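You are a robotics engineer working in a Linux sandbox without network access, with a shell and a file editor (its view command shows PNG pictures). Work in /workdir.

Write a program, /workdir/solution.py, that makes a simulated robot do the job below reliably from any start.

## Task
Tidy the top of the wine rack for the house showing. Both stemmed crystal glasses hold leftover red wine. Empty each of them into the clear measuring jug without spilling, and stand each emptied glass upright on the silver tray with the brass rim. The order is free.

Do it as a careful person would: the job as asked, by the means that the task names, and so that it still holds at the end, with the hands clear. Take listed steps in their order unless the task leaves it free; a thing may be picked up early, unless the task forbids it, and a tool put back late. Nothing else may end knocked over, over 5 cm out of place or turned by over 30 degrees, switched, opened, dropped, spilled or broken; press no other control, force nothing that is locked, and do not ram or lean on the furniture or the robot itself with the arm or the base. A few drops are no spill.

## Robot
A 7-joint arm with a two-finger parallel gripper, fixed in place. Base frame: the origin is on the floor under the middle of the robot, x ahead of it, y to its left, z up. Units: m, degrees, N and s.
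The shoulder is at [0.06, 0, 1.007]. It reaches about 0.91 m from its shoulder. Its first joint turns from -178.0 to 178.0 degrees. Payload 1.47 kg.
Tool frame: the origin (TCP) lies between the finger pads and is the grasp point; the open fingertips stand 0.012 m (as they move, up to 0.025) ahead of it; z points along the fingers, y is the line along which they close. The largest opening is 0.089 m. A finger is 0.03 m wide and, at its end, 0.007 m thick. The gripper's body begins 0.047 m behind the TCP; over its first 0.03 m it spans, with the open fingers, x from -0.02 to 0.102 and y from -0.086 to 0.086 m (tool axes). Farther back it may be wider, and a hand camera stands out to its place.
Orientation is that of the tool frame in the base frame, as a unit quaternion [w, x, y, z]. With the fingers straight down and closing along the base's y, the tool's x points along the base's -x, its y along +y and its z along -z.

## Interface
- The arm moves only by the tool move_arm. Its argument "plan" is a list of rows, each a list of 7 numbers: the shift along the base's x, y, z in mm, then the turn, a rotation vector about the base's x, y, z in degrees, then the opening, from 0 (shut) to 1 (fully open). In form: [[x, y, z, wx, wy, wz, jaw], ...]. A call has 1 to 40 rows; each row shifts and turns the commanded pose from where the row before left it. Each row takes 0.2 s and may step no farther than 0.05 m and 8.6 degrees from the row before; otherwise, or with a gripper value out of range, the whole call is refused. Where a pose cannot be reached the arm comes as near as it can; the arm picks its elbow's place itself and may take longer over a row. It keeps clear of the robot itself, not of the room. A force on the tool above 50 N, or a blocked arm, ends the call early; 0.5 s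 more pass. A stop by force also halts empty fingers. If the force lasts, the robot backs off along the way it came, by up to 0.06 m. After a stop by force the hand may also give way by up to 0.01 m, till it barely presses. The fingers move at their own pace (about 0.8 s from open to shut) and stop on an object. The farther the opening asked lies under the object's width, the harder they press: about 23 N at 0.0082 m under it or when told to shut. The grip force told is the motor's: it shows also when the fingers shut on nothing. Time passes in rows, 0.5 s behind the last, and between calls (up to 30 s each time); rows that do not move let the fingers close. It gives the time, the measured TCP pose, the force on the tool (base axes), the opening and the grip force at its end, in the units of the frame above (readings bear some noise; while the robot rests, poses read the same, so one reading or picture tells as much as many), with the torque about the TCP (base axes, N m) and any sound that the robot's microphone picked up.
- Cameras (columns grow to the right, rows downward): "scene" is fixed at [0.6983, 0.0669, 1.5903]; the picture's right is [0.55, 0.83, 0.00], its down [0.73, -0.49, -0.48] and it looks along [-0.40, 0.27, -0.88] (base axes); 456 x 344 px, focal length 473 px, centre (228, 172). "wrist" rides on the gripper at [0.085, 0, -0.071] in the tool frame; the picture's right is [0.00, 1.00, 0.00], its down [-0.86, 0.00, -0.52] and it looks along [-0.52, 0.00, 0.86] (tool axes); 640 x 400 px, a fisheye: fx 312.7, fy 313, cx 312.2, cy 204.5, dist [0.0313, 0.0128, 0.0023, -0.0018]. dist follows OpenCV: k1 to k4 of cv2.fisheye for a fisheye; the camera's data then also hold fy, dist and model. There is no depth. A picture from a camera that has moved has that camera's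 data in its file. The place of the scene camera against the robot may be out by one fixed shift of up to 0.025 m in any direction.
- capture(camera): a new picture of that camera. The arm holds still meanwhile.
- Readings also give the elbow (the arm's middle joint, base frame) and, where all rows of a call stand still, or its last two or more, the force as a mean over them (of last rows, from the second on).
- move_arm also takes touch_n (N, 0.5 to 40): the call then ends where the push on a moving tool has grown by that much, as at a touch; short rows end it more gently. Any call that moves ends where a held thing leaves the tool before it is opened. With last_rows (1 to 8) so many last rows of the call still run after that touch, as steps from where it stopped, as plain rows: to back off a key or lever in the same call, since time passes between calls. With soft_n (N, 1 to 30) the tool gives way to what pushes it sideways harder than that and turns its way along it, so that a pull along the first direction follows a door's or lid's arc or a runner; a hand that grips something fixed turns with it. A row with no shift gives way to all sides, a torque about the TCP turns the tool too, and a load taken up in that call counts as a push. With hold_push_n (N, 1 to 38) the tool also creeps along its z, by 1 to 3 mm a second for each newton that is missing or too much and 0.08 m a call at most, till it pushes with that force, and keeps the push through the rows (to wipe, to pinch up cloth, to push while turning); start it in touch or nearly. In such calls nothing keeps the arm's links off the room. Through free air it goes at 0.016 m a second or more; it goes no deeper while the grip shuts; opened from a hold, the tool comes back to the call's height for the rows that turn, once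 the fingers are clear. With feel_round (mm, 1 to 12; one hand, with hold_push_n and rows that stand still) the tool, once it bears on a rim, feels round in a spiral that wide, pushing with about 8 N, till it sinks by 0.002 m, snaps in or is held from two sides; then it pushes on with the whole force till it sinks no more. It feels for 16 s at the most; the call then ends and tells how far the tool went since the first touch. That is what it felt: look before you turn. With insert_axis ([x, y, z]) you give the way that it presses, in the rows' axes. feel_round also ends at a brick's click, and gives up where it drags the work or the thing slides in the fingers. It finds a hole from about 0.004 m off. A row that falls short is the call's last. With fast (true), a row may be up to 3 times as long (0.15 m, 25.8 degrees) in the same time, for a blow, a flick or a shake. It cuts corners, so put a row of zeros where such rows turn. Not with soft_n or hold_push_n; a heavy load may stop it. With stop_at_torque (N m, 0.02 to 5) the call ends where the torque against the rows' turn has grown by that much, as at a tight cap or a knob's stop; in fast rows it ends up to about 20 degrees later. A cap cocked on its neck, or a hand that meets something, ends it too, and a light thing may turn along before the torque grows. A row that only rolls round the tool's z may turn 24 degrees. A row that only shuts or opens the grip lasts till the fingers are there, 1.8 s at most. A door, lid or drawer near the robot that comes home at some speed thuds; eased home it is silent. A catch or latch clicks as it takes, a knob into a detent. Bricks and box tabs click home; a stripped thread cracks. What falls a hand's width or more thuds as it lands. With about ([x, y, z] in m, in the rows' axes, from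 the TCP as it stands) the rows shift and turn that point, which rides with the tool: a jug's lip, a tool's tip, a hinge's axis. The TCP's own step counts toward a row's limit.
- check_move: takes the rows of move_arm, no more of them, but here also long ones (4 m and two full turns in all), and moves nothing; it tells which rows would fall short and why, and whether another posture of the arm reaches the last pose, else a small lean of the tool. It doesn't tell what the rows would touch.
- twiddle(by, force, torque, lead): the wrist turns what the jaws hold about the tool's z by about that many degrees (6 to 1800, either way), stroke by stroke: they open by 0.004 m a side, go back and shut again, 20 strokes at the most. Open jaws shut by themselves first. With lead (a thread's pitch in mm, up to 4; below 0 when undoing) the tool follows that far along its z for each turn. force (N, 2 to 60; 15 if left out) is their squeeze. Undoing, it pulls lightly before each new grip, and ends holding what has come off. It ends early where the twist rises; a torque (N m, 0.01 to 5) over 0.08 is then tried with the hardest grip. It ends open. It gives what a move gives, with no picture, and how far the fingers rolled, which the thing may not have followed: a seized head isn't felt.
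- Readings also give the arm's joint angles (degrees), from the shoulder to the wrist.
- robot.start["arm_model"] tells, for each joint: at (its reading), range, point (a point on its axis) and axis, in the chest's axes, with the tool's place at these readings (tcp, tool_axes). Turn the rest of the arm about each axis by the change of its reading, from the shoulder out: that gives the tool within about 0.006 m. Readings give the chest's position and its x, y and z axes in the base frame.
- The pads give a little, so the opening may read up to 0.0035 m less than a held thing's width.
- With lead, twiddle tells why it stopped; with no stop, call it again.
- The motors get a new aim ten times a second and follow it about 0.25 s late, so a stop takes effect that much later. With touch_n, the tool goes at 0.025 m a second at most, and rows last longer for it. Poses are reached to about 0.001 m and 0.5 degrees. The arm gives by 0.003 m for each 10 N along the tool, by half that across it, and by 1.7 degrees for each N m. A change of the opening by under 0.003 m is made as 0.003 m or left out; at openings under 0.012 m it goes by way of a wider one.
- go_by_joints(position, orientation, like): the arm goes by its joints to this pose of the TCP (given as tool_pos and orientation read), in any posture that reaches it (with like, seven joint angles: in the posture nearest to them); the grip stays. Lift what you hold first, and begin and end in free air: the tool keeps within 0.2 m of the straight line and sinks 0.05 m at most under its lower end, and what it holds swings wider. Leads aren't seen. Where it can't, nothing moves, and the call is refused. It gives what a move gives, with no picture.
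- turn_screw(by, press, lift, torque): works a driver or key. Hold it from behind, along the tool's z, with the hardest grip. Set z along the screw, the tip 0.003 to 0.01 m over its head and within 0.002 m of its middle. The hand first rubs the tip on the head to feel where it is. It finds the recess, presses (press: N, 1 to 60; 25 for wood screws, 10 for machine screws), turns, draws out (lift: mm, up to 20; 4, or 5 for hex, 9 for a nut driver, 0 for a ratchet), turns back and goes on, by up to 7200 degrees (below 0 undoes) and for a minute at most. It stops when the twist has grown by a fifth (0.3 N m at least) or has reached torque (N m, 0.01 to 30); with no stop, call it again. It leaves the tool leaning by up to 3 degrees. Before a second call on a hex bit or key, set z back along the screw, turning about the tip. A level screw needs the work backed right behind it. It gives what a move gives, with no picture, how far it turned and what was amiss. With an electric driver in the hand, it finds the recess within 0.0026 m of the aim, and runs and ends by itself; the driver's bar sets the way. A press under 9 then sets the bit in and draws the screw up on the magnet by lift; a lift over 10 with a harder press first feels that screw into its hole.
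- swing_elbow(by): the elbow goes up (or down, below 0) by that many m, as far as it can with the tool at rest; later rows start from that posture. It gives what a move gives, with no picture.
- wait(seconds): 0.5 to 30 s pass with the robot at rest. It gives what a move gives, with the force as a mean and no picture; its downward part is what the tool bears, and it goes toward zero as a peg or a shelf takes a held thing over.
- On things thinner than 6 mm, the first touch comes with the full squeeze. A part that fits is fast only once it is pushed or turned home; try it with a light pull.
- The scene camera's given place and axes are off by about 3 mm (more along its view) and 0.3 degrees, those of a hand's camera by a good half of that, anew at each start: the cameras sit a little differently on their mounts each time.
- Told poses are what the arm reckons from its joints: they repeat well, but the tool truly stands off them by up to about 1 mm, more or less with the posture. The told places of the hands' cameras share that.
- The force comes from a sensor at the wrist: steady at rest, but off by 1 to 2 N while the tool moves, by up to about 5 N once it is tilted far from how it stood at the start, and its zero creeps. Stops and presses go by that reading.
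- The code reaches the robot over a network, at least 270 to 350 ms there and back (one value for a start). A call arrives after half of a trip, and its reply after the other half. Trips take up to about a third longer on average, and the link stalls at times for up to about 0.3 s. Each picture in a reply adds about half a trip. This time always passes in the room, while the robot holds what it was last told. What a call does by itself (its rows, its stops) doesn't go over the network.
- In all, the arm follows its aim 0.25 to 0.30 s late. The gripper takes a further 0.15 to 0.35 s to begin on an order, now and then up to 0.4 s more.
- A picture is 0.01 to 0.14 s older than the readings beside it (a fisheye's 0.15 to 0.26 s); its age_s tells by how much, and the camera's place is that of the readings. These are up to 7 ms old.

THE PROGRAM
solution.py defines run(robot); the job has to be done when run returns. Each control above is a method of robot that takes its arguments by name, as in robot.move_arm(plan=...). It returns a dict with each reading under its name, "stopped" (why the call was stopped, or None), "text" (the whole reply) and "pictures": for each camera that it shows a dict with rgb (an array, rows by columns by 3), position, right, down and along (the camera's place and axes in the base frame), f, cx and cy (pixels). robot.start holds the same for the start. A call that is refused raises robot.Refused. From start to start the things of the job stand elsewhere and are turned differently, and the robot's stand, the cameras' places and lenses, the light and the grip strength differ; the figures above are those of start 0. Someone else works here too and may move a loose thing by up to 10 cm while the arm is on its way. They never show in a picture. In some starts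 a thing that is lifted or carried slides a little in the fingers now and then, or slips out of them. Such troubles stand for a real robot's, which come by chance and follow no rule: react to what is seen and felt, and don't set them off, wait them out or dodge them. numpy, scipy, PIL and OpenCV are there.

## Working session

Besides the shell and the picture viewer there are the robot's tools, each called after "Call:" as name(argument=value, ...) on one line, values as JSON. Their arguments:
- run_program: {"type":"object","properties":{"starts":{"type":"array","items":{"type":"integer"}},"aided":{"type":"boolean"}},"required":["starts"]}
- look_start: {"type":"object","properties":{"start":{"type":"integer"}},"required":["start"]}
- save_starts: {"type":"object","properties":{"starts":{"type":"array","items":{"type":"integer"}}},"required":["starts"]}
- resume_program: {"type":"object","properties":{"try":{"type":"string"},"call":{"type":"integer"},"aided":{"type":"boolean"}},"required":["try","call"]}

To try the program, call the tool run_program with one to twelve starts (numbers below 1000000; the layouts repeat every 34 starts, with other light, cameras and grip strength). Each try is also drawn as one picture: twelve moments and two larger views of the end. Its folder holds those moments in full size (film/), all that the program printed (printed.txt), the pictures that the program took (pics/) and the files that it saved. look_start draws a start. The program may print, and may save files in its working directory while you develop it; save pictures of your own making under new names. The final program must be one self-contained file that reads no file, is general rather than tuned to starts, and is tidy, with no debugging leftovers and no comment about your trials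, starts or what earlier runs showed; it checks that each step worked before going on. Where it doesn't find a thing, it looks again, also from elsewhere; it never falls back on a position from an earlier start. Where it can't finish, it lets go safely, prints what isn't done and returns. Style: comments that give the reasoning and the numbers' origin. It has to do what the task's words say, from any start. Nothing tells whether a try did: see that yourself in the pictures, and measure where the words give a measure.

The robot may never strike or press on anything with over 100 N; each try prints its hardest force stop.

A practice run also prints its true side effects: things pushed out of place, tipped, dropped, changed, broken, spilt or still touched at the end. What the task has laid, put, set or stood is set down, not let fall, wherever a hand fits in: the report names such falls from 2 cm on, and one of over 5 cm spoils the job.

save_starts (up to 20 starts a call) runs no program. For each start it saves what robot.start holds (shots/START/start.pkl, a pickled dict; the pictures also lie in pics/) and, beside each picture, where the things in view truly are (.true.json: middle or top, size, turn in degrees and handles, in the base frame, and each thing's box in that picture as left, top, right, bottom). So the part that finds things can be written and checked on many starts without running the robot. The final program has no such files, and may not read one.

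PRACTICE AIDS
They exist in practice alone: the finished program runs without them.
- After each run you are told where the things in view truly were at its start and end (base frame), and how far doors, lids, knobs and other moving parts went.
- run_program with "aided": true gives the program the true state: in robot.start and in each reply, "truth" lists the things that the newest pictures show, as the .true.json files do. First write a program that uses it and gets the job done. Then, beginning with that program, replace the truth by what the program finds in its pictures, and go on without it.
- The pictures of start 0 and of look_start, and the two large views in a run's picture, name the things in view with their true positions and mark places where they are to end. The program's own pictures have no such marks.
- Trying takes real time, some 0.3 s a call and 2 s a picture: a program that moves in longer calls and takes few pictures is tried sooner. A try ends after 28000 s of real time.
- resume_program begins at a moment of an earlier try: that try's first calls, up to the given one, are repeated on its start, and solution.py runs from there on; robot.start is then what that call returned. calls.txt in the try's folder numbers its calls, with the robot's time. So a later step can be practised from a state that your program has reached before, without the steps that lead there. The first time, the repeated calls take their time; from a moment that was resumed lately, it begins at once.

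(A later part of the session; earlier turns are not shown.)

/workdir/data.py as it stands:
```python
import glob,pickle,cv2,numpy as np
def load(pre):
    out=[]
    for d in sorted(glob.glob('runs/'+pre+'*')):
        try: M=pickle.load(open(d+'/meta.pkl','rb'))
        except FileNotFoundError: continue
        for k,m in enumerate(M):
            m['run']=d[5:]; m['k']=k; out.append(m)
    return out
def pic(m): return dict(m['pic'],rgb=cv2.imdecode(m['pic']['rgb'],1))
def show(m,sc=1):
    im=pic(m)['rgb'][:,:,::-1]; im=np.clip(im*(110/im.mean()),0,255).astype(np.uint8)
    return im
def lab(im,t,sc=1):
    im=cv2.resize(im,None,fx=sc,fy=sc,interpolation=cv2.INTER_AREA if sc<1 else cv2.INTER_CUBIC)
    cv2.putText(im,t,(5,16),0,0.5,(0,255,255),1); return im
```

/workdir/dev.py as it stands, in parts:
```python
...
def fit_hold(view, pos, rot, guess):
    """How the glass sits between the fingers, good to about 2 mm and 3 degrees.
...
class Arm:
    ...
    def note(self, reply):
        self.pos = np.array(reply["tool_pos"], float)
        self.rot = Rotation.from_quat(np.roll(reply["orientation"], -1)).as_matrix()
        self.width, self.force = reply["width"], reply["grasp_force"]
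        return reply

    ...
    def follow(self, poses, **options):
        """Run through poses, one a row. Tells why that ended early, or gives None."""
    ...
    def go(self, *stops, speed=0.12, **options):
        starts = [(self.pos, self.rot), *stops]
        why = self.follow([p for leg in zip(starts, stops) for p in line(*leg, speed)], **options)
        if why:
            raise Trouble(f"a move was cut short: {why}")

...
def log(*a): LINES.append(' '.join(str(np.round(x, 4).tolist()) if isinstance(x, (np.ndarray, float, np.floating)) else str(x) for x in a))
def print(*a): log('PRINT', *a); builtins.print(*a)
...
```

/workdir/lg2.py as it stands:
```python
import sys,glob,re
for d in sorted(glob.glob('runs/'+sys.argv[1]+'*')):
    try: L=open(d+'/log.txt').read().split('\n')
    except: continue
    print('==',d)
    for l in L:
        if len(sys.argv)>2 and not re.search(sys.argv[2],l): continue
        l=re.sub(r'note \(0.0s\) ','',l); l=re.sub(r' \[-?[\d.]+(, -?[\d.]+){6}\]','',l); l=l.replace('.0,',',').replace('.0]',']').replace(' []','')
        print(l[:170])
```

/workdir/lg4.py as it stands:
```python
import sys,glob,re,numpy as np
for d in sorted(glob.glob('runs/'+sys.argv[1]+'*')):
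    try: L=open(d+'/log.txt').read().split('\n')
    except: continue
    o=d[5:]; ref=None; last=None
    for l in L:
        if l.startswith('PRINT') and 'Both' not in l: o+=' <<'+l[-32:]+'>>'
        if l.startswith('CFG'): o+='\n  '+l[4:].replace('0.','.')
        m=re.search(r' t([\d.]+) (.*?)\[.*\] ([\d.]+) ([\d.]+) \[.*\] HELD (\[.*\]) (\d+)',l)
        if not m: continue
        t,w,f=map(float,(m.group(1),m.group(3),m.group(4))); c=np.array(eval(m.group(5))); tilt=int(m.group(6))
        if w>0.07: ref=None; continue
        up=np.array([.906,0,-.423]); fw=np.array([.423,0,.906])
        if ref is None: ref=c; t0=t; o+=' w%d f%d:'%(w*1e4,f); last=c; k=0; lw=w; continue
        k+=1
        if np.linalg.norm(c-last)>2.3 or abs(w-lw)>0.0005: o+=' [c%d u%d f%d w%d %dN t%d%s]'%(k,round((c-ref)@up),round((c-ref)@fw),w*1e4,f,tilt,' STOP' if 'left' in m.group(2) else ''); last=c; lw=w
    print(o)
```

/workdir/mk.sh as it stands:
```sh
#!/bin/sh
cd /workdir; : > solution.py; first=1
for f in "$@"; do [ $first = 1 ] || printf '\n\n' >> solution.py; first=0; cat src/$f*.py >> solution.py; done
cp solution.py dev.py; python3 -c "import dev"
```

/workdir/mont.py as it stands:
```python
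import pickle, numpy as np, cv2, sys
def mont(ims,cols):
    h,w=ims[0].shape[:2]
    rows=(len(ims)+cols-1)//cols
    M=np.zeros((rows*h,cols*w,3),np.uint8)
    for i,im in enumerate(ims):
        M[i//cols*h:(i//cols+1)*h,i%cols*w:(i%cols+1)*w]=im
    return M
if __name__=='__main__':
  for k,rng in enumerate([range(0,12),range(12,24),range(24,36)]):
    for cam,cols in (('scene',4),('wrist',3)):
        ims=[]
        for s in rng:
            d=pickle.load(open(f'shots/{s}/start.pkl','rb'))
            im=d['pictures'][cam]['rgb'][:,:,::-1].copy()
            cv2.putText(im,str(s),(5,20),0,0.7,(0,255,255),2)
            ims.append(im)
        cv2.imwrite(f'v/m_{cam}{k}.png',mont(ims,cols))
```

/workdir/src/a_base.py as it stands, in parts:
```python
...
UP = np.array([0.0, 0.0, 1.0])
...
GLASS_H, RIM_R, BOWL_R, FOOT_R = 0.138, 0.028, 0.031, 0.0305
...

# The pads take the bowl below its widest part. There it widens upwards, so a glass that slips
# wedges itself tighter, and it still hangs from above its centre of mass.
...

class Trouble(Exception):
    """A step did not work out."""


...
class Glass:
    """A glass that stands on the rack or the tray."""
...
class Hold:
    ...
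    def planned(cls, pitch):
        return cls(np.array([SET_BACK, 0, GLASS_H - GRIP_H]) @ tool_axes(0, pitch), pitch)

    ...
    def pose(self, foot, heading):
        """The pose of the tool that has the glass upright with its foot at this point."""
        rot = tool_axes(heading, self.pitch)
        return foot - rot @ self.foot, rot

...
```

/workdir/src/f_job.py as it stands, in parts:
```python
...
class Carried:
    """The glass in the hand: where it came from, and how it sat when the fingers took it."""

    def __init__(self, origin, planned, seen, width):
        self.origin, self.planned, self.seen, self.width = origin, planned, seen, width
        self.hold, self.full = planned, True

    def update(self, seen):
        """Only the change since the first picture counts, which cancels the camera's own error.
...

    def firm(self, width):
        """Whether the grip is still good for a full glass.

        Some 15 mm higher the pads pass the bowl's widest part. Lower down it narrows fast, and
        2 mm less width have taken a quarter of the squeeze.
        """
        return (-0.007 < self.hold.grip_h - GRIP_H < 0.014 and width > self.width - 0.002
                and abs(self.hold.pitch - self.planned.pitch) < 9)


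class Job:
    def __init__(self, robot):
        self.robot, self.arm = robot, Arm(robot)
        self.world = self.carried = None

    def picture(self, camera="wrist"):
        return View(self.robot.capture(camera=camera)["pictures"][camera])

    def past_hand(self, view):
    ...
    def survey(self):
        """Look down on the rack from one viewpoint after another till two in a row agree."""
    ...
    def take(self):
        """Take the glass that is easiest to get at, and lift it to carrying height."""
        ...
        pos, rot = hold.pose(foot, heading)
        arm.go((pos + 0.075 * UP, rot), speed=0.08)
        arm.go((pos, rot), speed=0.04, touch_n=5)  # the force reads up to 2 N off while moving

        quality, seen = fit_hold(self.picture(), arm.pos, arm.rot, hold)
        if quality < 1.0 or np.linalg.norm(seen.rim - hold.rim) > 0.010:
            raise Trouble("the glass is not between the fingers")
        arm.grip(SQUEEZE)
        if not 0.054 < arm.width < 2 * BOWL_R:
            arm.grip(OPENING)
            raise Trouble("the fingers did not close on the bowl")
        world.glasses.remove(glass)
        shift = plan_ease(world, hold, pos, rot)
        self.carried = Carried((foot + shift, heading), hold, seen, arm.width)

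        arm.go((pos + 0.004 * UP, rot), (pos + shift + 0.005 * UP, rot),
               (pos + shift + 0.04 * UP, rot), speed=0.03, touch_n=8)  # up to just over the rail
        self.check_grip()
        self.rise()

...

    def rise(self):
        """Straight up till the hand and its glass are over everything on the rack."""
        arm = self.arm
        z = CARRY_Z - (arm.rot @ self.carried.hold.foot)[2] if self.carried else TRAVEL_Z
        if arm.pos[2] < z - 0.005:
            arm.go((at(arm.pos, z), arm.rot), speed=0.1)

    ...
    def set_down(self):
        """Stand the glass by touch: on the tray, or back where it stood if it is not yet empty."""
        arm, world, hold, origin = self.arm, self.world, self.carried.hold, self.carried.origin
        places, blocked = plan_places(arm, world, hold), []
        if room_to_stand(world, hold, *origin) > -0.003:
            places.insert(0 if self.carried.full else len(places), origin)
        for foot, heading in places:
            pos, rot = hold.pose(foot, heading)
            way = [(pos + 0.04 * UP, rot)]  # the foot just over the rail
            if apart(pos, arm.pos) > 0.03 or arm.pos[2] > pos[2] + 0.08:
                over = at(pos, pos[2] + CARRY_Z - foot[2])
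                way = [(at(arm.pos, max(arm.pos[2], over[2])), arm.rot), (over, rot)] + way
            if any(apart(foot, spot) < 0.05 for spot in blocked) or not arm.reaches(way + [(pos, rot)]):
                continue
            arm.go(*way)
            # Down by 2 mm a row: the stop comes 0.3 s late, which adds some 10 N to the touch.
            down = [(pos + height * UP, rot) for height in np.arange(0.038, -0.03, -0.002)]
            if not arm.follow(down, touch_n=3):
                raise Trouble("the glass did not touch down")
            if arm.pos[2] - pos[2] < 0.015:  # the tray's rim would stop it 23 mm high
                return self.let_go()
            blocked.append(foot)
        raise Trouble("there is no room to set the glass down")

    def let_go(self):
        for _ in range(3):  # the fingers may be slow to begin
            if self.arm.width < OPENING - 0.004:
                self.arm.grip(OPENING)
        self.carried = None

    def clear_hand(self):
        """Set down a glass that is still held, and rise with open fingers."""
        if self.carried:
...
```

Call:
run_program(starts=[11,3,2,1,22,6,0], aided=true)

```text
start 11: the program ran to its end; ended at 402 s after 107 calls; force stops 0; side effects: crystal glass tipped; crystal glass tipped; spilled 4 ml or g; something was spilt; picture: runs/017_start11/film.png
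truly, at the start (base frame, m): crystal wine glass middle [0.499, 0.194, 0.804], turned 135.0 degrees; measuring jug middle [0.612, 0.343, 0.807], turned -135.0 degrees; brass-rimmed tray top [0.378, 0.477, 0.74], turned 135.0 degrees; crystal wine glass middle [0.479, 0.281, 0.804], turned 152.0 degrees
truly, at the end (base frame, m): crystal wine glass middle [0.478, 0.237, 0.766], turned -156.0 degrees; measuring jug middle [0.612, 0.343, 0.807], turned -135.0 degrees; brass-rimmed tray top [0.378, 0.477, 0.74], turned 135.0 degrees; crystal wine glass middle [0.419, 0.368, 0.769], turned -137.0 degrees; brass-rimmed tray middle [0.378, 0.477, 0.75], turned 135.0 degrees

start 3: the program ran to its end; ended at 1019 s after 263 calls; force stops 0; side effects: none; picture: runs/017_start3/film.png
truly, at the start (base frame, m): crystal wine glass middle [0.57, 0.194, 0.804], turned 135.0 degrees; measuring jug middle [0.683, 0.343, 0.807], turned -135.0 degrees; brass-rimmed tray top [0.441, 0.499, 0.74], turned -46.0 degrees; crystal wine glass middle [0.551, 0.281, 0.804], turned 152.0 degrees
truly, at the end (base frame, m): crystal wine glass middle [0.644, 0.308, 0.804], turned 144.0 degrees; measuring jug middle [0.695, 0.378, 0.807], turned -160.0 degrees; brass-rimmed tray top [0.441, 0.499, 0.74], turned -46.0 degrees; crystal wine glass middle [0.582, 0.307, 0.804], turned 138.0 degrees; brass-rimmed tray middle [0.441, 0.499, 0.75], turned -46.0 degrees

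start 2: the program ran to its end; ended at 1078 s after 294 calls; force stops 0; side effects: crystal glass tipped; picture: runs/017_start2/film.png
truly, at the start (base frame, m): crystal wine glass middle [0.47, 0.152, 0.804], turned 135.0 degrees; measuring jug middle [0.584, 0.301, 0.807], turned -135.0 degrees; brass-rimmed tray top [0.35, 0.435, 0.74], turned 135.0 degrees; crystal wine glass middle [0.451, 0.239, 0.804], turned 152.0 degrees
truly, at the end (base frame, m): crystal wine glass middle [0.538, 0.196, 0.786], turned 140.0 degrees; measuring jug middle [0.591, 0.329, 0.807], turned -163.0 degrees; brass-rimmed tray top [0.35, 0.435, 0.74], turned 135.0 degrees; crystal wine glass middle [0.493, 0.231, 0.804], turned 161.0 degrees; brass-rimmed tray middle [0.35, 0.435, 0.75], turned 135.0 degrees

start 1: the program ran to its end; ended at 980 s after 267 calls; force stops 0; side effects: crystal glass tipped; crystal glass tipped; spilled 4 ml or g; measuring jug was pushed out of place; crystal glass was dropped, not set down; crystal glass was dropped, not set down; picture: runs/017_start1/film.png
truly, at the start (base frame, m): crystal wine glass middle [0.516, 0.153, 0.804], turned 135.0 degrees; measuring jug middle [0.57, 0.314, 0.807], turned -135.0 degrees; brass-rimmed tray top [0.337, 0.448, 0.74], turned 135.0 degrees; crystal wine glass middle [0.438, 0.252, 0.804], turned 152.0 degrees
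truly, at the end (base frame, m): crystal wine glass middle [0.554, 0.194, 0.766], turned 155.0 degrees; measuring jug middle [0.564, 0.371, 0.807], turned -145.0 degrees; brass-rimmed tray top [0.336, 0.449, 0.74], turned 135.0 degrees; crystal wine glass middle [0.528, 0.255, 0.785], turned 74.0 degrees; brass-rimmed tray middle [0.336, 0.449, 0.75], turned 135.0 degrees

start 22: the program ran to its end; ended at 1095 s after 296 calls; force stops 0; side effects: crystal glass tipped; spilled 13 ml or g; measuring jug was pushed out of place; something was spilt; picture: runs/017_start22/film.png
truly, at the start (base frame, m): crystal wine glass middle [0.568, 0.221, 0.804], turned -134.0 degrees; measuring jug middle [0.661, 0.379, 0.807], turned -135.0 degrees; brass-rimmed tray top [0.428, 0.513, 0.74], turned 135.0 degrees; crystal wine glass middle [0.529, 0.317, 0.804], turned 152.0 degrees
truly, at the end (base frame, m): crystal wine glass middle [0.628, 0.31, 0.766], turned -11.0 degrees; measuring jug middle [0.64, 0.429, 0.807], turned -141.0 degrees; brass-rimmed tray top [0.424, 0.517, 0.74], turned 136.0 degrees; crystal wine glass middle [0.565, 0.33, 0.804], turned 142.0 degrees; brass-rimmed tray middle [0.424, 0.517, 0.75], turned 136.0 degrees

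start 6: the program ran to its end; ended at 455 s after 122 calls; force stops 0; side effects: crystal glass tipped; crystal glass tipped; spilled 5 ml or g; something was spilt; picture: runs/017_start6/film.png
truly, at the start (base frame, m): crystal wine glass middle [0.497, 0.125, 0.804], turned 135.0 degrees; measuring jug middle [0.611, 0.274, 0.807], turned -135.0 degrees; brass-rimmed tray top [0.377, 0.408, 0.74], turned 135.0 degrees; crystal wine glass middle [0.478, 0.212, 0.804], turned 152.0 degrees
truly, at the end (base frame, m): crystal wine glass middle [0.532, 0.145, 0.786], turned 73.0 degrees; measuring jug middle [0.611, 0.274, 0.807], turned -135.0 degrees; brass-rimmed tray top [0.377, 0.408, 0.74], turned 135.0 degrees; crystal wine glass middle [0.45, 0.302, 0.77], turned -157.0 degrees; brass-rimmed tray middle [0.377, 0.408, 0.75], turned 135.0 degrees; screw cap middle [0.369, 0.199, 0.55], turned 135.0 degrees

start 0: the program ran to its end; ended at 929 s after 263 calls; force stops 0; side effects: crystal glass tipped; measuring jug tipped; spilled 76 ml or g; measuring jug was pushed out of place; something was spilt; picture: runs/017_start0/film.png
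truly, at the start (base frame, m): crystal wine glass middle [0.461, 0.232, 0.804], turned 135.0 degrees; measuring jug middle [0.581, 0.373, 0.807], turned -47.0 degrees; brass-rimmed tray top [0.341, 0.515, 0.74], turned 135.0 degrees; crystal wine glass middle [0.442, 0.319, 0.804], turned 152.0 degrees
truly, at the end (base frame, m): crystal wine glass middle [0.328, 0.539, 0.77], turned -139.0 degrees; measuring jug middle [0.597, 0.359, 0.783], turned -132.0 degrees; crystal wine glass middle [0.479, 0.364, 0.804], turned 149.0 degrees; brass-rimmed tray middle [0.341, 0.515, 0.75], turned 135.0 degrees
```

```bash
cd /workdir && python3 lg4.py 017
```

```text
017_start0
  .104 .05 w596 f21: [c2 u0 f1 w589 20N t1] [c7 u1 f4 w589 19N t22]
  .107 .05 w596 f19: [c4 u-2 f2 w592 19N t114] [c7 u-3 f3 w589 18N t19]
  .11 .05 w596 f20: [c1 u-39 f3 w572 17N t1]
  .104 .05 w592 f18: [c1 u-15 f0 w592 19N t1]
  .107 .05 w592 f20: [c5 u-2 f1 w589 19N t21] [c10 u-5 f8 w589 20N t8]
  .11 .05 w599 f21: [c5 u0 f0 w592 19N t25] [c7 u-3 f2 w589 22N t18] [c9 u-5 f2 w589 22N t8]
  .104 .05 w592 f19:
  .107 .05 w596 f21: [c1 u-28 f1 w596 21N t1]
  .11 .05 w592 f19: [c6 u0 f1 w592 21N t115] [c7 u1 f2 w592 19N t23]
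  .104 .05 w592 f20: [c2 u-1 f3 w589 20N t4] [c5 u0 f5 w589 20N t23] [c7 u1 f9 w583 19N t18]
  .107 .05 w664 f23: <<short: the hand ended 6 mm short>>
  .11 .05 w605 f23: [c6 u-1 f0 w596 21N t116] [c8 u-1 f0 w592 20N t3]
  fell
  .107 .05 w592 f21: [c6 u-1 f4 w589 20N t114]
  .11 .05 w592 f20: [c1 u-35 f4 w592 20N t3]
  .104 .05 w599 f22:
  .107 .05 w599 f21: [c1 u-33 f0 w592 20N t0] [c2 u-37 f-1 w580 22N t1]
  .11 .05 w592 f19: [c5 u-3 f2 w589 18N t21]
  .104 .05 w589 f20: <<ded pose is now the measured one>> <<PRINT LOST>>
  .107 .05 w596 f21: [c4 u-3 f1 w589 20N t114] [c7 u-4 f3 w589 20N t18]
  .11 .05 w599 f20: [c2 u0 f1 w592 19N t1] [c3 u-3 f1 w589 18N t21] [c5 u-3 f3 w583 23N t17]
017_start1
  .107 .05 w599 f24:
  .11 .05 w599 f23: [c5 u0 f1 w592 21N t24]
  .104 .05 w592 f22: [c4 u1 f0 w588 22N t114]
  .107 .05 w592 f21: [c1 u-22 f1 w592 22N t1]
  .11 .05 w592 f22: [c1 u-12 f3 w592 23N t1] [c2 u-14 f2 w592 23N t3]
  .104 .05 w588 f22: [c2 u1 f3 w585 21N t7] [c9 u-2 f8 w588 21N t8]
  .107 .05 w599 f23: [c7 u1 f0 w592 22N t25]
  .11 .05 w592 f23: [c4 u1 f2 w588 22N t113]
  .104 .05 w588 f22: <<ded pose is now the measured one>> <<PRINT LOST>>
  .107 .05 w592 f23: [c6 u-1 f3 w588 23N t110]
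  .11 .05 w596 f22: [c5 u-2 f1 w588 20N t20] [c7 u-4 f1 w588 20N t18] [c9 u-8 f1 w588 26N t8]
  .104 .05 w588 f20: [c4 u0 f1 w588 25N t112]
  .107 .05 w592 f22:
  .11 .05 w592 f23: [c3 u-2 f-1 w592 23N t23] [c4 u-3 f1 w588 22N t111] [c8 u-5 f0 w588 22N t7] [c9 u19 f13 w585 21N t30]
  fell
  .107 .05 w603 f25: [c4 u-2 f0 w596 23N t115] [c8 u-2 f0 w588 22N t4]
  .11 .05 w592 f23:
  .104 .05 w588 f23: [c3 u-1 f4 w588 23N t24] [c9 u-2 f8 w588 23N t9]
  .107 .05 w592 f23: [c9 u-1 f4 w592 23N t3]
  .11 .05 w592 f23: [c1 u-36 f14 w577 19N t4] <<short: the hand ended 9 mm short>> [c4 u-33 f14 w588 22N t8]
  fell
017_start11
  .107 .05 w592 f24: [c1 u-1 f4 w592 23N t4] [c7 u-1 f9 w592 23N t24]
  .11 .05 w592 f25: [c3 u-5 f-1 w588 24N t21]
  .104 .05 w588 f25: [c1 u-24 f1 w596 26N t2]
  .107 .05 w592 f24:
  .11 .05 w592 f25: [c5 u-2 f1 w592 24N t24]
  .104 .05 w588 f24: [c1 u-14 f-1 w592 25N t4]
  .107 .05 w588 f24: [c8 u-1 f4 w588 24N t8] [c9 u15 f26 w584 23N t37]
  fell
  fell
017_start2
  .107 .05 w596 f25: [c7 u0 f-1 w591 24N t24]
  .11 .05 w591 f25: [c4 u-3 f0 w589 25N t112] [c9 u-1 f2 w589 24N t4]
  .104 .05 w589 f25: [c4 u-1 f3 w589 25N t114] [c7 u0 f5 w589 24N t20]
  .107 .05 w596 f24: [c3 u-1 f-3 w596 23N t24] [c4 u-4 f-2 w589 22N t113] [c6 u-5 f-2 w589 22N t110] [c8 u-9 f-1 w584 22N t8]
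  .11 .05 w596 f24: [c5 u-1 f0 w596 24N t25] [c6 u-2 f0 w589 23N t113] [c9 u-1 f2 w591 23N t3]
  .104 .05 w591 f24: [c1 u-4 f0 w591 24N t2] [c6 u-8 f1 w589 24N t109] [c10 u-7 f2 w589 24N t7]
  .107 .05 w591 f23: [c9 u-3 f1 w589 23N t2]
  .11 .05 w591 f25: [c2 u-3 f1 w591 24N t2] [c5 u-2 f1 w589 24N t19]
  .104 .05 w591 f23: [c5 u3 f4 w584 26N t18] [c8 u3 f6 w584 26N t9] [c9 u9 f22 w584 27N t29]
  fell
  .11 .05 w605 f27: [c1 u-32 f0 w596 24N t0]
  .104 .05 w605 f28: [c6 u-1 f0 w605 27N t113]
  .107 .05 w605 f27: [c6 u-1 f0 w596 26N t113] [c10 u0 f0 w591 25N t3]
  .11 .05 w591 f26: [c4 u-3 f1 w591 25N t114] [c5 u0 f1 w591 25N t23] [c9 u-7 f1 w589 25N t7]
  .104 .05 w591 f23: [c4 u0 f1 w589 22N t113]
  .107 .05 w596 f24: [c3 u-2 f0 w589 23N t22] [c4 u-4 f1 w589 23N t112] [c9 u-1 f0 w589 22N t4] [c10 u0 f-3 w584 27N t8]
  .11 .05 w600 f25: [c6 u0 f1 w591 23N t113]
  .104 .05 w591 f25:
  .107 .05 w591 f26: [c8 u0 f1 w589 25N t3]
  .11 .05 w591 f25:
  .104 .05 w591 f24: <<ded pose is now the measured one>> <<PRINT LOST>>
017_start22
  .11 .05 w595 f26: [c1 u-24 f2 w593 25N t1]
  .104 .05 w588 f23: [c7 u1 f4 w588 23N t24]
  .107 .05 w588 f22: [c5 u0 f2 w588 22N t25] [c7 u0 f4 w588 22N t24]
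  .11 .05 w593 f25: [c2 u-2 f0 w593 25N t2] [c7 u0 f2 w588 24N t19] [c8 u-5 f2 w588 24N t9]
  .104 .05 w593 f24: [c4 u1 f2 w588 22N t113]
  .107 .05 w593 f24: [c3 u-1 f2 w588 23N t28] [c4 u-2 f2 w588 23N t120]
  .11 .05 w595 f23: [c10 u-2 f-3 w588 22N t5]
  .104 .05 w593 f23: [c3 u1 f2 w588 22N t24] [c8 u1 f4 w585 26N t6] [c9 u-1 f9 w588 27N t8] [c10 u-2 f12 w588 27N t8]
  .107 .05 w601 f25: [c5 u0 f-1 w595 24N t26]
  .11 .05 w593 f25: [c6 u0 f3 w593 24N t113] [c10 u-1 f3 w588 24N t4]
  .104 .05 w593 f25: [c4 u3 f1 w588 24N t113] [c7 u1 f2 w585 23N t19]
  .107 .05 w595 f25: [c1 u-5 f0 w595 25N t0] [c7 u-4 f1 w588 22N t18] [c8 u-9 f1 w588 23N t8] [c9 u-16 f0 w588 23N t9]
  .11 .05 w601 f25: [c3 u-1 f0 w593 23N t25] [c5 u-3 f0 w588 23N t23] [c7 u-4 f1 w588 22N t18]
  .104 .05 w593 f23: [c6 u2 f1 w588 27N t113] [c7 u3 f4 w585 27N t19]
  .107 .05 w601 f26: [c4 u1 f0 w593 24N t115] [c6 u-1 f0 w588 23N t109] [c9 u48 f34 w572 18N t67] [c10 u57 f36 w572 18N t79]
  fell
  .104 .05 w603 f27: [c1 u-38 f-2 w588 23N t2]
  .107 .05 w601 f26:
  .11 .05 w595 f25: [c4 u0 f-1 w593 23N t116] [c5 u0 f1 w588 22N t22] [c8 u0 f1 w588 22N t7]
  .104 .05 w593 f22: [c4 u1 f2 w588 27N t112] [c7 u2 f3 w588 27N t22]
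  .107 .05 w595 f24: [c7 u2 f8 w588 22N t23]
017_start3
  .11 .05 w601 f24: [c3 u0 f0 w595 24N t24] [c4 u1 f0 w588 22N t113] [c9 u0 f1 w588 22N t5]
  .104 .05 w588 f21:
  .107 .05 w593 f21: [c4 u1 f4 w588 21N t115]
  .11 .05 w593 f23:
  .104 .05 w588 f23: [c4 u1 f4 w588 22N t115]
  .107 .05 w588 f21: [c4 u1 f4 w593 21N t115] [c6 u1 f3 w588 21N t115]
  .11 .05 w593 f23: [c6 u-2 f1 w588 23N t112] [c8 u-11 f0 w588 23N t8]
  .104 .05 w593 f22: [c2 u1 f2 w588 20N t2] [c4 u2 f6 w585 25N t109] [c5 u3 f9 w585 24N t18] [c6 u-1 f16 w588 25N t107]
  .107 .05 w601 f24: [c7 u1 f2 w601 24N t25]
  .11 .05 w601 f26: [c3 u-3 f1 w588 23N t22]
  .104 .05 w593 f23: [c2 u0 f0 w588 23N t2] [c4 u2 f2 w588 22N t112] [c5 u1 f2 w585 22N t19] [c8 u-2 f8 w588 22N t7] [c9 u3 f22 w585 22N t22]
  fell
  .11 .05 w603 f25:
  .104 .05 w601 f23:
  .107 .05 w603 f24:
  .11 .05 w603 f26: [c4 u1 f0 w595 24N t116] [c10 u-2 f-1 w593 23N t2]
  .104 .05 w588 f23: [c4 u0 f3 w588 22N t114] [c7 u1 f3 w588 22N t24]
  .107 .05 w593 f21: [c3 u1 f4 w593 21N t25] [c4 u0 f11 w593 20N t112] [c6 u3 f12 w588 25N t107]
  fell
017_start6
  .104 .05 w598 f26: [c6 u1 f4 w592 23N t116]
  .107 .05 w595 f26:
  .11 .05 w595 f25: [c1 u-38 f2 w577 24N t0]
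  .104 .05 w588 f24:
  .107 .05 w592 f23: [c5 u-1 f2 w588 27N t20]
  .11 .05 w595 f24: [c8 u-2 f1 w588 22N t4]
  .104 .05 w592 f25:
  .107 .05 w592 f25: [c3 u-1 f2 w588 24N t28] [c5 u-3 f5 w588 24N t31] [c7 u-5 f10 w588 24N t31] [c9 u4 f25 w588 24N t31]
  fell
  fell
```

```bash
cd /workdir && for s in 0 1 2; do python3 lg2.py 017_start$s | sed -n "/start$s\$/,/== runs.*[0-9][0-9]\$/p" | grep -B4 -A4 'PRINT LOST' | head -9 | cut -c1-150; echo; done; ls runs/017_start0; python3 lg2.py 017_start0 | grep -B3 -A5 'u-39\|0.0572' | head -12
```

```text
  t806.4  [0.457, 0.3364, 0.8389] [-0.5, 0.1, 0.1] 0.0589 20.6 HELD [-30, 0, 19] 0
  t810.5  [0.4571, 0.3362, 0.879] [-0.3, 0.3, -1.8] 0.0589 20.2 HELD [-30, 1, 18] 0
  t812.3 stopped in row 6: the held thing left the tool; th [0.4572, 0.3358, 0.9333] [-0.5, 0.2, -0.4] 0.0497 0.0
PRINT a move was cut short: stopped in row 6: the held thing left the tool; the commanded pose is now the measured one
PRINT LOST
  t814.4  [0.4571, 0.3359, 0.9332] [-0.4, 0.1, -0.3] 0.0815 0.1
  t815.7  [0.4571, 0.3359, 0.9331] [-0.3, 0.1, -0.3] 0.0815 0.1
CFG 0.107 0.05
  t817.2  [0.4569, 0.3442, 0.9176] [-0.4, 0, -0.2] 0.0815 0.0

  t429.1  [0.5465, 0.1829, 0.839] [0.8, 0, 0.5] 0.0588 22.9 HELD [-30, 1, 18] 0
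  t433.2  [0.5467, 0.1837, 0.8786] [0.5, -0.1, -1.2] 0.0588 23.3 HELD [-30, 0, 19] 0
  t435.8 stopped in row 10: the held thing left the tool; t [0.5469, 0.1826, 0.994] [0.5, -0.1, -0.1] 0.0496 0.0
PRINT a move was cut short: stopped in row 10: the held thing left the tool; the commanded pose is now the measured one
PRINT LOST
  t437.9  [0.547, 0.1827, 0.9941] [0.7, 0, -0.3] 0.0818 0.1
  t439.2  [0.547, 0.1827, 0.9941] [0.7, -0.1, -0.1] 0.0818 0.0
CFG 0.107 0.05
  t441.5  [0.5457, 0.2019, 0.9166] [0.7, -0.2, 0.3] 0.0818 0.0

  t1067.8  [0.4993, 0.2221, 0.8391] [1.5, 1.3, -1.5] 0.0591 24.0 HELD [-30, -0, 19] 0
  t1071.9  [0.4992, 0.2231, 0.8792] [0.9, 1.2, -3.7] 0.0591 24.1 HELD [-30, -0, 19] 1
  t1074.0 stopped in row 7: the held thing left the tool; th [0.4991, 0.2227, 0.9459] [1.4, 1.7, -1.7] 0.0497 0.1
PRINT a move was cut short: stopped in row 7: the held thing left the tool; the commanded pose is now the measured one
PRINT LOST
  t1076.3  [0.4992, 0.2225, 0.946] [1.3, 1, -1.6] 0.0817 0.1
  t1077.5  [0.4992, 0.2225, 0.946] [1.3, 1.1, -1.8] 0.0817 0.1

== runs/017_start22

calls.txt
film
film.png
log.txt
meta.pkl
pics
printed.txt
solution.py
  t139.1  [0.4756, 0.2479, 0.9192] [-0.1, 0.1, 0] 0.0812 0.1
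  t141.8  [0.476, 0.2469, 0.8449] [-0.1, 0.1, 0] 0.0812 0.1 HELD [-35, 0, 22] 0
  t143.9  [0.4761, 0.2468, 0.8452] [-0.4, 0.1, 0.7] 0.0596 20.6 HELD [-35, 0, 22] 0
  t148.8  [0.4758, 0.2472, 0.8851] [-0.2, 0, -1.8] 0.0572 17.6 HELD [-69, 2, 41] 1
  t152.1  [0.4757, 0.2476, 1.0162] [0.2, 0.1, -1.7] 0.0572 18.2 HELD [-69, 1, 42] 1
  t154.8  [0.4754, 0.2476, 0.8993] [-0.1, 0.1, -1.5] 0.0572 17.8 HELD [-69, 1, 41] 1
  t157.7 stopped in row 10: the force on the tool changed b [0.4764, 0.2477, 0.8847] [0.1, -0.1, -0.1] 0.0572 17.7 HELD [-70, 1, 41] 1
  t159.6  [0.4757, 0.2466, 0.8848] [-0.1, 0, -0.2] 0.0824 0.1 HELD [-70, 3, 41] 0
  t161.7  [0.4758, 0.2475, 0.9351] [-0.2, 0, -0.1] 0.0824 0.0
CFG 0.104 0.05
  t163.2  [0.4765, 0.2508, 0.9141] [-0.2, -0.2, -0.1] 0.0824 0.1
  t165.9  [0.4767, 0.2518, 0.8388] [-0.3, 0.2, 0] 0.0824 0.1 HELD [-30, -0, 18] 0
```

```bash
cd /workdir
python3 - <<'EOF'
s=open('/workdir/src/a_base.py').read()
old=s[s.index("# The pads take the bowl below"):s.index("class Trouble")]
new='''# The pads take the bowl at its widest, where it hangs from above its centre of mass. On the taper
# lower down, their squeeze would drive a sliding glass out upwards.
GRIP_H = 0.110
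SET_BACK = 0.004  # the pads reach farther ahead of the TCP than behind it
FULL_OPENING = 0.089
OPENING = 0.082  # 10 mm of play on either side of the bowl
SQUEEZE = 0.050  # 8 mm or more under the bowl's width gives the full force, some 23 N


'''
s=s.replace(old,new); open('/workdir/src/a_base.py','w').write(s)

s=open('/workdir/src/f_job.py').read()
old=s[s.index("    def firm(self, width):"):s.index("class Job:")]
new='''    def firm(self):
        """Whether the grip is still good for a pour, with room left for a slide during it.

        The pads cover the bowl's widest part from 8 mm under the planned height to 25 mm over it.
        """
        return (-0.005 < self.hold.grip_h - GRIP_H < 0.010
                and abs(self.hold.pitch - self.planned.pitch) < 9)


'''
s=s.replace(old,new)
s=s.replace('''    def __init__(self, origin, planned, seen, width):
        self.origin, self.planned, self.seen, self.width = origin, planned, seen, width''','''    def __init__(self, origin, planned, seen):
        self.origin, self.planned, self.seen = origin, planned, seen''')
s=s.replace('''        if not 0.054 < arm.width < 2 * BOWL_R:''','''        if not -0.006 < arm.width - 2 * BOWL_R < 0.001:  # the pads give by up to 3.5 mm''')
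old=s[s.index("        self.carried = Carried((foot + shift"):s.index("    def rise(self):")]
new='''        self.carried = Carried((foot + shift, heading), hold, seen)
        try:
            arm.go((pos + 0.004 * UP, rot), (pos + shift + 0.005 * UP, rot),
                   (pos + shift + 0.04 * UP, rot), speed=0.03, touch_n=8)  # to just over the rail
            self.check_grip()
        except Trouble:
            # Straight back down: a glass that hangs by its rim must not be lifted any farther.
            if self.holding():
                self.touch_down(0.05)
            self.let_go()
            raise
        self.rise()

    def holding(self):
        """Whether the fingers still stand off the opening asked of them."""
        return self.arm.width > SQUEEZE + 0.002

    def look_at_glass(self):
        """Bring the hold up to date. Gives the view, and whether it showed the glass clearly."""
        arm, carried = self.arm, self.carried
        arm.note(self.robot.wait(seconds=0.5))
        if not self.holding():
            self.carried = None
            raise Trouble("the glass is no longer in the hand")
        view = self.picture()
        quality, seen = fit_hold(view, arm.pos, arm.rot, carried.seen)
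        if quality > 1.0:
            carried.update(seen)
        return view, quality > 1.0

    def check_grip(self):
        view, clear = self.look_at_glass()
        if not (clear and self.carried.firm()):
            raise Trouble("the glass has slid in the fingers")
        return view

'''
new=new.replace("        arm.note(self.robot.wait(seconds=0.5))\n","")
s=s.replace(old,new)
old=s[s.index("            arm.go(*way)\n"):s.index("    def let_go(self):")]
new='''            arm.go(*way)
            self.look_at_glass()  # it may have slid or pivoted on the way
            pos, rot = self.carried.hold.pose(foot, heading)
            arm.go((pos + 0.035 * UP, rot), speed=0.06)
            self.touch_down(0.06)
            if arm.pos[2] - pos[2] < 0.015:  # the tray's rim would stop it 23 mm high
                return self.let_go()
            blocked.append(foot)
        raise Trouble("there is no room to set the glass down")

    def touch_down(self, depth):
        """Down by 2 mm a row till the foot bears. The stop comes 0.3 s late, which adds some 10 N."""
        arm = self.arm
        down = [(arm.pos - drop * UP, arm.rot) for drop in np.arange(0.002, depth, 0.002)]
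        if not arm.follow(down, touch_n=3):
            raise Trouble("the glass did not touch down")

'''
s=s.replace(old,new)
s=s.replace("way = [(pos + 0.04 * UP, rot)]  # the foot just over the rail","way = [(pos + 0.05 * UP, rot)]  # the foot 2 cm over the rail")
open('/workdir/src/f_job.py','w').write(s)
EOF
cat > src/y_exp.py <<'EOF'
def run(robot):
    job = Job(robot); n = 0
    for cycle in range(26):
        try:
            job.clear_hand()
            if cycle % 6 == 0 or n: job.survey(); n = 0
            if len(job.world.glasses) < 2: log('PRINT missing'); return
            log('CFG', cycle)
            before = list(job.world.glasses)
            job.take()
            job.check_grip()
            o = job.carried.origin
            job.set_down()
            job.world.glasses.append(Glass(o[0], True))
        except (Trouble, robot.Refused) as t:
            print(t); n = 1
    job.clear_hand()
EOF
./mk.sh a_ b_ c_ d_ e_ f_ y_ z_ && echo ok
```

```text
ok
```

Call:
run_program(starts=[11,2,1,22,6,0], aided=true)

```text
start 11: the program ran to its end; ended at 965 s after 405 calls; force stops 0; side effects: something was spilt; picture: runs/018_start11/film.png
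truly, at the start (base frame, m): crystal wine glass middle [0.499, 0.194, 0.804], turned 135.0 degrees; measuring jug middle [0.612, 0.343, 0.807], turned -135.0 degrees; brass-rimmed tray top [0.378, 0.477, 0.74], turned 135.0 degrees; crystal wine glass middle [0.479, 0.281, 0.804], turned 152.0 degrees
truly, at the end (base frame, m): crystal wine glass middle [0.532, 0.256, 0.806], turned 104.0 degrees; measuring jug middle [0.612, 0.343, 0.807], turned -135.0 degrees; brass-rimmed tray top [0.378, 0.477, 0.74], turned 135.0 degrees; crystal wine glass middle [0.478, 0.284, 0.804], turned 153.0 degrees; brass-rimmed tray middle [0.378, 0.477, 0.75], turned 135.0 degrees
things no longer stand where they were seen
the glass has slid in the fingers
the glass is not between the fingers
the glass has slid in the fingers
a move was cut short: stopped in row 5: the held thing left the tool; the commanded pose is now the measured one
the glass is no longer in the hand
things no longer stand where they were seen
a move was cut short: stopped in row 8: the held thing left the tool; the commanded pose is now the measured one
the glass is no longer in the hand
the glass has slid in the fingers
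the glass has slid in the fingers

start 2: the program ran to its end; ended at 1043 s after 452 calls; force stops 0; side effects: none; picture: runs/018_start2/film.png
truly, at the start (base frame, m): crystal wine glass middle [0.47, 0.152, 0.804], turned 135.0 degrees; measuring jug middle [0.584, 0.301, 0.807], turned -135.0 degrees; brass-rimmed tray top [0.35, 0.435, 0.74], turned 135.0 degrees; crystal wine glass middle [0.451, 0.239, 0.804], turned 152.0 degrees
truly, at the end (base frame, m): crystal wine glass middle [0.466, 0.172, 0.804], turned 127.0 degrees; measuring jug middle [0.584, 0.301, 0.807], turned -135.0 degrees; brass-rimmed tray top [0.35, 0.435, 0.74], turned 135.0 degrees; crystal wine glass middle [0.451, 0.239, 0.804], turned 152.0 degrees; brass-rimmed tray middle [0.35, 0.435, 0.75], turned 135.0 degrees
the glass has slid in the fingers
things no longer stand where they were seen
things no longer stand where they were seen
the glass is not between the fingers
the glass is not between the fingers

start 1: the program ran to its end; ended at 1108 s after 468 calls; force stops 0; side effects: none; picture: runs/018_start1/film.png
truly, at the start (base frame, m): crystal wine glass middle [0.516, 0.153, 0.804], turned 135.0 degrees; measuring jug middle [0.57, 0.314, 0.807], turned -135.0 degrees; brass-rimmed tray top [0.337, 0.448, 0.74], turned 135.0 degrees; crystal wine glass middle [0.438, 0.252, 0.804], turned 152.0 degrees
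truly, at the end (base frame, m): crystal wine glass middle [0.256, 0.464, 0.808], turned 168.0 degrees; measuring jug middle [0.57, 0.314, 0.807], turned -135.0 degrees; brass-rimmed tray top [0.337, 0.448, 0.74], turned 135.0 degrees; crystal wine glass middle [0.438, 0.252, 0.804], turned 152.0 degrees
the glass has slid in the fingers
things no longer stand where they were seen
things no longer stand where they were seen

start 22: the program ran to its end; ended at 1106 s after 478 calls; force stops 0; side effects: none; picture: runs/018_start22/film.png
truly, at the start (base frame, m): crystal wine glass middle [0.568, 0.221, 0.804], turned -134.0 degrees; measuring jug middle [0.661, 0.379, 0.807], turned -135.0 degrees; brass-rimmed tray top [0.428, 0.513, 0.74], turned 135.0 degrees; crystal wine glass middle [0.529, 0.317, 0.804], turned 152.0 degrees
truly, at the end (base frame, m): crystal wine glass middle [0.587, 0.252, 0.804], turned -138.0 degrees; measuring jug middle [0.661, 0.379, 0.807], turned -135.0 degrees; brass-rimmed tray top [0.428, 0.513, 0.74], turned 135.0 degrees; crystal wine glass middle [0.529, 0.317, 0.804], turned 152.0 degrees; brass-rimmed tray middle [0.428, 0.513, 0.75], turned 135.0 degrees
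the glass has slid in the fingers
the glass has slid in the fingers
the glass has slid in the fingers

start 6: the program ran to its end; ended at 1133 s after 488 calls; force stops 0; side effects: none; picture: runs/018_start6/film.png
truly, at the start (base frame, m): crystal wine glass middle [0.497, 0.125, 0.804], turned 135.0 degrees; measuring jug middle [0.611, 0.274, 0.807], turned -135.0 degrees; brass-rimmed tray top [0.377, 0.408, 0.74], turned 135.0 degrees; crystal wine glass middle [0.478, 0.212, 0.804], turned 152.0 degrees
truly, at the end (base frame, m): crystal wine glass middle [0.496, 0.141, 0.804], turned 129.0 degrees; measuring jug middle [0.611, 0.274, 0.807], turned -135.0 degrees; brass-rimmed tray top [0.377, 0.408, 0.74], turned 135.0 degrees; crystal wine glass middle [0.478, 0.212, 0.804], turned 152.0 degrees; brass-rimmed tray middle [0.377, 0.408, 0.75], turned 135.0 degrees

start 0: the program ran to its end; ended at 1118 s after 472 calls; force stops 0; side effects: none; picture: runs/018_start0/film.png
truly, at the start (base frame, m): crystal wine glass middle [0.461, 0.232, 0.804], turned 135.0 degrees; measuring jug middle [0.581, 0.373, 0.807], turned -47.0 degrees; brass-rimmed tray top [0.341, 0.515, 0.74], turned 135.0 degrees; crystal wine glass middle [0.442, 0.319, 0.804], turned 152.0 degrees
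truly, at the end (base frame, m): crystal wine glass middle [0.464, 0.255, 0.804], turned 142.0 degrees; measuring jug middle [0.581, 0.373, 0.807], turned -47.0 degrees; brass-rimmed tray top [0.341, 0.515, 0.74], turned 135.0 degrees; crystal wine glass middle [0.442, 0.319, 0.804], turned 152.0 degrees; brass-rimmed tray middle [0.341, 0.515, 0.75], turned 135.0 degrees
the glass has slid in the fingers
the glass has slid in the fingers
the glass has slid in the fingers
the glass has slid in the fingers
```

```bash
cd /workdir && python3 lg4.py 018 | grep -v ':$' | cut -c1-200
```

```text
018_start0
  1 w599 f21: [c3 u-1 f0 w592 21N t2]
  3 w592 f20: [c2 u-2 f1 w592 20N t2]
  8 w592 f20: [c3 u-3 f1 w592 20N t3]
  10 w596 f20: [c3 u-2 f1 w592 19N t3]
  11 w596 f20: [c2 u-2 f0 w592 20N t4]
  13 w596 f20: [c1 u-3 f0 w596 20N t1]
  14 w596 f19: [c1 u-16 f0 w596 20N t0] <<he glass has slid in the fingers>>
  17 w592 f20: [c1 u-9 f2 w596 21N t0]
  19 w592 f20: [c1 u-30 f7 w596 21N t2] <<he glass has slid in the fingers>>
  20 w599 f21: [c3 u-1 f0 w592 20N t2]
  22 w592 f20: [c3 u-3 f1 w589 20N t4]
  23 w592 f21: [c1 u-25 f2 w596 23N t1] <<he glass has slid in the fingers>>
  25 w592 f20: [c1 u-21 f1 w592 20N t1] <<he glass has slid in the fingers>>
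018_start1
  0 w599 f25: [c3 u0 f-1 w592 23N t1]
  1 w599 f25: [c3 u-1 f0 w592 23N t1]
  6 w592 f23: [c5 u-2 f-1 w588 22N t3]
  11 w592 f24: [c2 u-2 f0 w588 23N t2]
  12 w596 f24: [c1 u-28 f-1 w592 23N t1] <<he glass has slid in the fingers>>
  13 w588 f23: [c5 u2 f-4 w588 22N t3]
  17 w592 f21: [c5 u1 f-3 w588 21N t4]
  19 w592 f23: [c1 u-3 f0 w588 23N t3] [c2 u-6 f1 w588 22N t7]
  20 <<onger stand where they were seen>>
  24 w588 f23: [c2 u-5 f1 w588 22N t7] [c5 u-10 f0 w585 22N t10] [c6 u-19 f-2 w585 22N t9]
  25 <<onger stand where they were seen>>
018_start11
  0 w592 f24: [c5 u-3 f1 w588 23N t6]
  1 <<onger stand where they were seen>>
  4 w605 f27: [c1 u-16 f-1 w609 27N t2] <<he glass has slid in the fingers>>
  6 <<glass is not between the fingers>>
  8 w605 f28: [c1 u-17 f2 w609 28N t1] <<he glass has slid in the fingers>>
  9 w601 f26: [c1 u-4 f1 w601 26N t1] <<ded pose is now the measured one>> <<e glass is no longer in the hand>>
  12 w596 f24: [c3 u-1 f0 w588 23N t4]
  14 w592 f25: [c1 u-1 f0 w588 24N t4] [c3 u-5 f1 w588 24N t7]
  15 <<onger stand where they were seen>>
  16 w605 f25: [c1 u-1 f0 w596 24N t2]
  17 w605 f27: <<ded pose is now the measured one>> <<e glass is no longer in the hand>>
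  19 w592 f24: [c1 u-35 f1 w592 24N t9] <<he glass has slid in the fingers>>
  20 w605 f27: [c3 u-1 f0 w596 26N t2]
  21 w596 f25: [c3 u-1 f0 w588 23N t4]
  22 w592 f25: [c2 u-1 f0 w588 24N t5]
  23 w592 f25: [c2 u-2 f0 w588 25N t4]
  24 w592 f25: [c4 u-2 f-1 w588 25N t4]
  25 w592 f24: [c1 u-34 f14 w584 22N t4] <<he glass has slid in the fingers>>
018_start2
  4 w596 f25: [c1 u-23 f0 w591 25N t0] <<he glass has slid in the fingers>>
  6 w591 f25: [c2 u-3 f1 w589 24N t5]
  7 <<onger stand where they were seen>>
  12 w591 f25: [c3 u-2 f0 w589 25N t3]
  15 w591 f25: [c2 u-2 f0 w589 25N t3] [c3 u-6 f1 w589 23N t7]
  16 <<onger stand where they were seen>>
  21 <<glass is not between the fingers>>
  22 <<glass is not between the fingers>>
  23 w591 f24: [c5 u-2 f0 w589 24N t4]
  24 w591 f25: [c2 u-2 f-1 w591 25N t3]
018_start22
  1 w588 f25: [c1 u-33 f16 w572 21N t3] <<he glass has slid in the fingers>>
  5 w603 f27: [c2 u0 f-1 w595 25N t0]
  11 w595 f24: [c1 u-23 f2 w595 25N t1] <<he glass has slid in the fingers>>
  13 w593 f25: [c5 u-2 f0 w588 25N t3]
  15 w588 f24: [c1 u-8 f2 w593 25N t0] [c3 u-12 f2 w593 25N t3]
  16 w595 f26: [c1 u-4 f0 w593 25N t0]
  18 w595 f25: [c1 u-17 f0 w593 24N t0] <<he glass has slid in the fingers>>
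  20 w588 f25: [c1 u-4 f0 w588 24N t2] [c4 u-7 f0 w588 24N t3]
  25 w588 f25: [c3 u-3 f0 w588 24N t5]
018_start6
  2 w598 f27: [c1 u-3 f2 w605 28N t1] [c2 u-4 f1 w595 26N t1]
  7 w592 f25: [c5 u-2 f0 w592 24N t2]
  22 w592 f25: [c3 u-4 f1 w588 24N t4]
```

```bash
cd /workdir && cat t29.py | head -40; python3 lg2.py 018_start11 'CFG|PRINT|survey' | cut -c1-90 | awk 'NR>1' | head -70
```

```text
# crop around the jug in survey B views
from dev import *
from builtins import print
from data import *
from mont import mont
import sys,glob
ims=[]
for d in sorted(glob.glob('runs/'+sys.argv[1]+'*')):
    D=[m for m in load(d[5:]) if m['run']==d[5:]]
    B=[i for i,m in enumerate(D) if m['tag']=='survey' and i and D[i-1]['tag']=='survey']
    for k in (B if len(sys.argv)>2 else B[-1:]):
        m=D[k]; im=show(m); im=np.clip(255*(im/255.)**0.6,0,255).astype(np.uint8)
        ims.append(lab(im[0:230,170:450],d[9:]+' %d'%k,1.5 if len(sys.argv)>2 else 1.15))
cv2.imwrite('v/a.png',mont(ims,3 if len(sys.argv)>2 else 4))
PIC 0 survey ('cry', [0.499, 0.194, 0.804], 0) ('mea', [0.612, 0.343, 0.807], 0) ('cry', [
PIC 1 survey ('cry', [0.499, 0.194, 0.804], 0) ('mea', [0.612, 0.343, 0.807], 0) ('cry', [
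CFG 0
CFG 1
PRINT things no longer stand where they were seen
PIC 8 survey ('cry', [0.509, 0.209, 0.804], 0) ('mea', [0.612, 0.343, 0.807], 0) ('cry', [
PIC 9 survey ('cry', [0.509, 0.209, 0.804], 0) ('mea', [0.612, 0.343, 0.807], 0) ('cry', [
CFG 2
CFG 3
CFG 4
PRINT the glass has slid in the fingers
PIC 23 survey ('cry', [0.51, 0.213, 0.804], 0) ('mea', [0.612, 0.343, 0.807], 0) ('cry', [
PIC 24 survey ('cry', [0.51, 0.213, 0.804], 0) ('mea', [0.612, 0.343, 0.807], 0) ('cry', [
CFG 5
PIC 30 survey ('cry', [0.509, 0.214, 0.804], 0) ('mea', [0.612, 0.343, 0.807], 0) ('cry', 
PIC 31 survey ('cry', [0.509, 0.214, 0.804], 0) ('mea', [0.612, 0.343, 0.807], 0) ('cry', 
CFG 6
PRINT the glass is not between the fingers
PIC 34 survey ('cry', [0.509, 0.214, 0.804], 0) ('mea', [0.612, 0.343, 0.807], 0) ('cry', 
PIC 35 survey ('cry', [0.509, 0.214, 0.804], 0) ('mea', [0.612, 0.343, 0.807], 0) ('cry', 
CFG 7
CFG 8
PRINT the glass has slid in the fingers
PIC 44 survey ('cry', [0.505, 0.215, 0.804], 0) ('mea', [0.612, 0.343, 0.807], 0) ('cry', 
PIC 45 survey ('cry', [0.505, 0.215, 0.804], 0) ('mea', [0.612, 0.343, 0.807], 0) ('cry', 
CFG 9
PRINT a move was cut short: stopped in row 5: the held thing left the tool; the commanded 
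PRINT the glass is no longer in the hand
PIC 49 survey ('cry', [0.511, 0.218, 0.804], 0) ('mea', [0.612, 0.343, 0.807], 0) ('cry', 
PIC 50 survey ('cry', [0.511, 0.218, 0.804], 0) ('mea', [0.612, 0.343, 0.807], 0) ('cry', 
CFG 11
PIC 56 survey ('cry', [0.51, 0.216, 0.804], 0) ('mea', [0.612, 0.343, 0.807], 0) ('cry', [
PIC 57 survey ('cry', [0.51, 0.216, 0.804], 0) ('mea', [0.612, 0.343, 0.807], 0) ('cry', [
CFG 12
CFG 13
CFG 14
CFG 15
PRINT things no longer stand where they were seen
PIC 74 survey ('cry', [0.527, 0.223, 0.804], 0) ('mea', [0.612, 0.343, 0.807], 0) ('cry', 
PIC 75 survey ('cry', [0.527, 0.223, 0.804], 0) ('mea', [0.612, 0.343, 0.807], 0) ('cry', 
CFG 16
CFG 17
PRINT a move was cut short: stopped in row 8: the held thing left the tool; the commanded 
PRINT the glass is no longer in the hand
PIC 84 survey ('cry', [0.504, 0.231, 0.806], 4) ('mea', [0.612, 0.343, 0.807], 0) ('cry', 
PIC 85 survey ('cry', [0.504, 0.231, 0.806], 4) ('mea', [0.612, 0.343, 0.807], 0) ('cry', 
CFG 19
PRINT the glass has slid in the fingers
PIC 89 survey ('cry', [0.519, 0.231, 0.804], 0) ('mea', [0.612, 0.343, 0.807], 0) ('cry', 
PIC 90 survey ('cry', [0.519, 0.231, 0.804], 0) ('mea', [0.612, 0.343, 0.807], 0) ('cry', 
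CFG 20
CFG 21
CFG 22
CFG 23
PIC 111 survey ('cry', [0.535, 0.239, 0.804], 0) ('mea', [0.612, 0.343, 0.807], 0) ('cry',
PIC 112 survey ('cry', [0.535, 0.239, 0.804], 0) ('mea', [0.612, 0.343, 0.807], 0) ('cry',
CFG 24
CFG 25
PRINT the glass has slid in the fingers
```

```bash
cd /workdir && python3 t29.py 018_start11 all && python3 lg2.py 018_start11 | grep -A12 'CFG 6$' | cut -c1-140;  python3 lg2.py 018_start2 | grep -v ' t[0-9]' | grep -B3 'not between' | cut -c1-140
```

```text
CFG 6
plan_grasps (0.2s) 48 [0.5048, 0.2138, 0.735] 95.652 25
  t264.0  [0.5082, 0.1811, 0.9299] [-0.5, 0.6, 0.4] 0.0819 0.0
PIC 32 take ('cry', [0.509, 0.214, 0.804], 0) ('mea', [0.612, 0.343, 0.807], 0) ('cry', [0.479, 0.281, 0.804], 0)
here_and_elsewhere (0.1s) jug_score 0.6836 0.5887
here_and_elsewhere (0.1s) glass_score 0.6436 0.3231
here_and_elsewhere (0.0s) glass_score 0.8536 0.3857
changed (0.2s) False
  t266.6  [0.5062, 0.2102, 0.9207] [-0.5, 0.5, 0.2] 0.0819 0.1
  t271.3  [0.5063, 0.2104, 0.8447] [-0.4, 0.4, 0.4] 0.0819 0.1 HELD [-35, 3, 20] 0
PIC 33 take HELD [-35, 3, 20] 0
fit_hold (1.1s) 1.4846 rim [6, 1.3, -12.5] dh -10.9 dpitch 11.9
PRINT the glass is not between the fingers
changed (0.2s) False
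PIC 110 take HELD [-36, 1, 21] 0
fit_hold (1.0s) 1.5144 rim [6.6, 0, -9.6] dh -9.9 dpitch 9.5
PRINT the glass is not between the fingers
--
changed (0.1s) False
PIC 114 take HELD [-36, 2, 22] 0
fit_hold (0.8s) 1.4628 rim [6.2, 1, -8.7] dh -8.8 dpitch 11.3
PRINT the glass is not between the fingers
```

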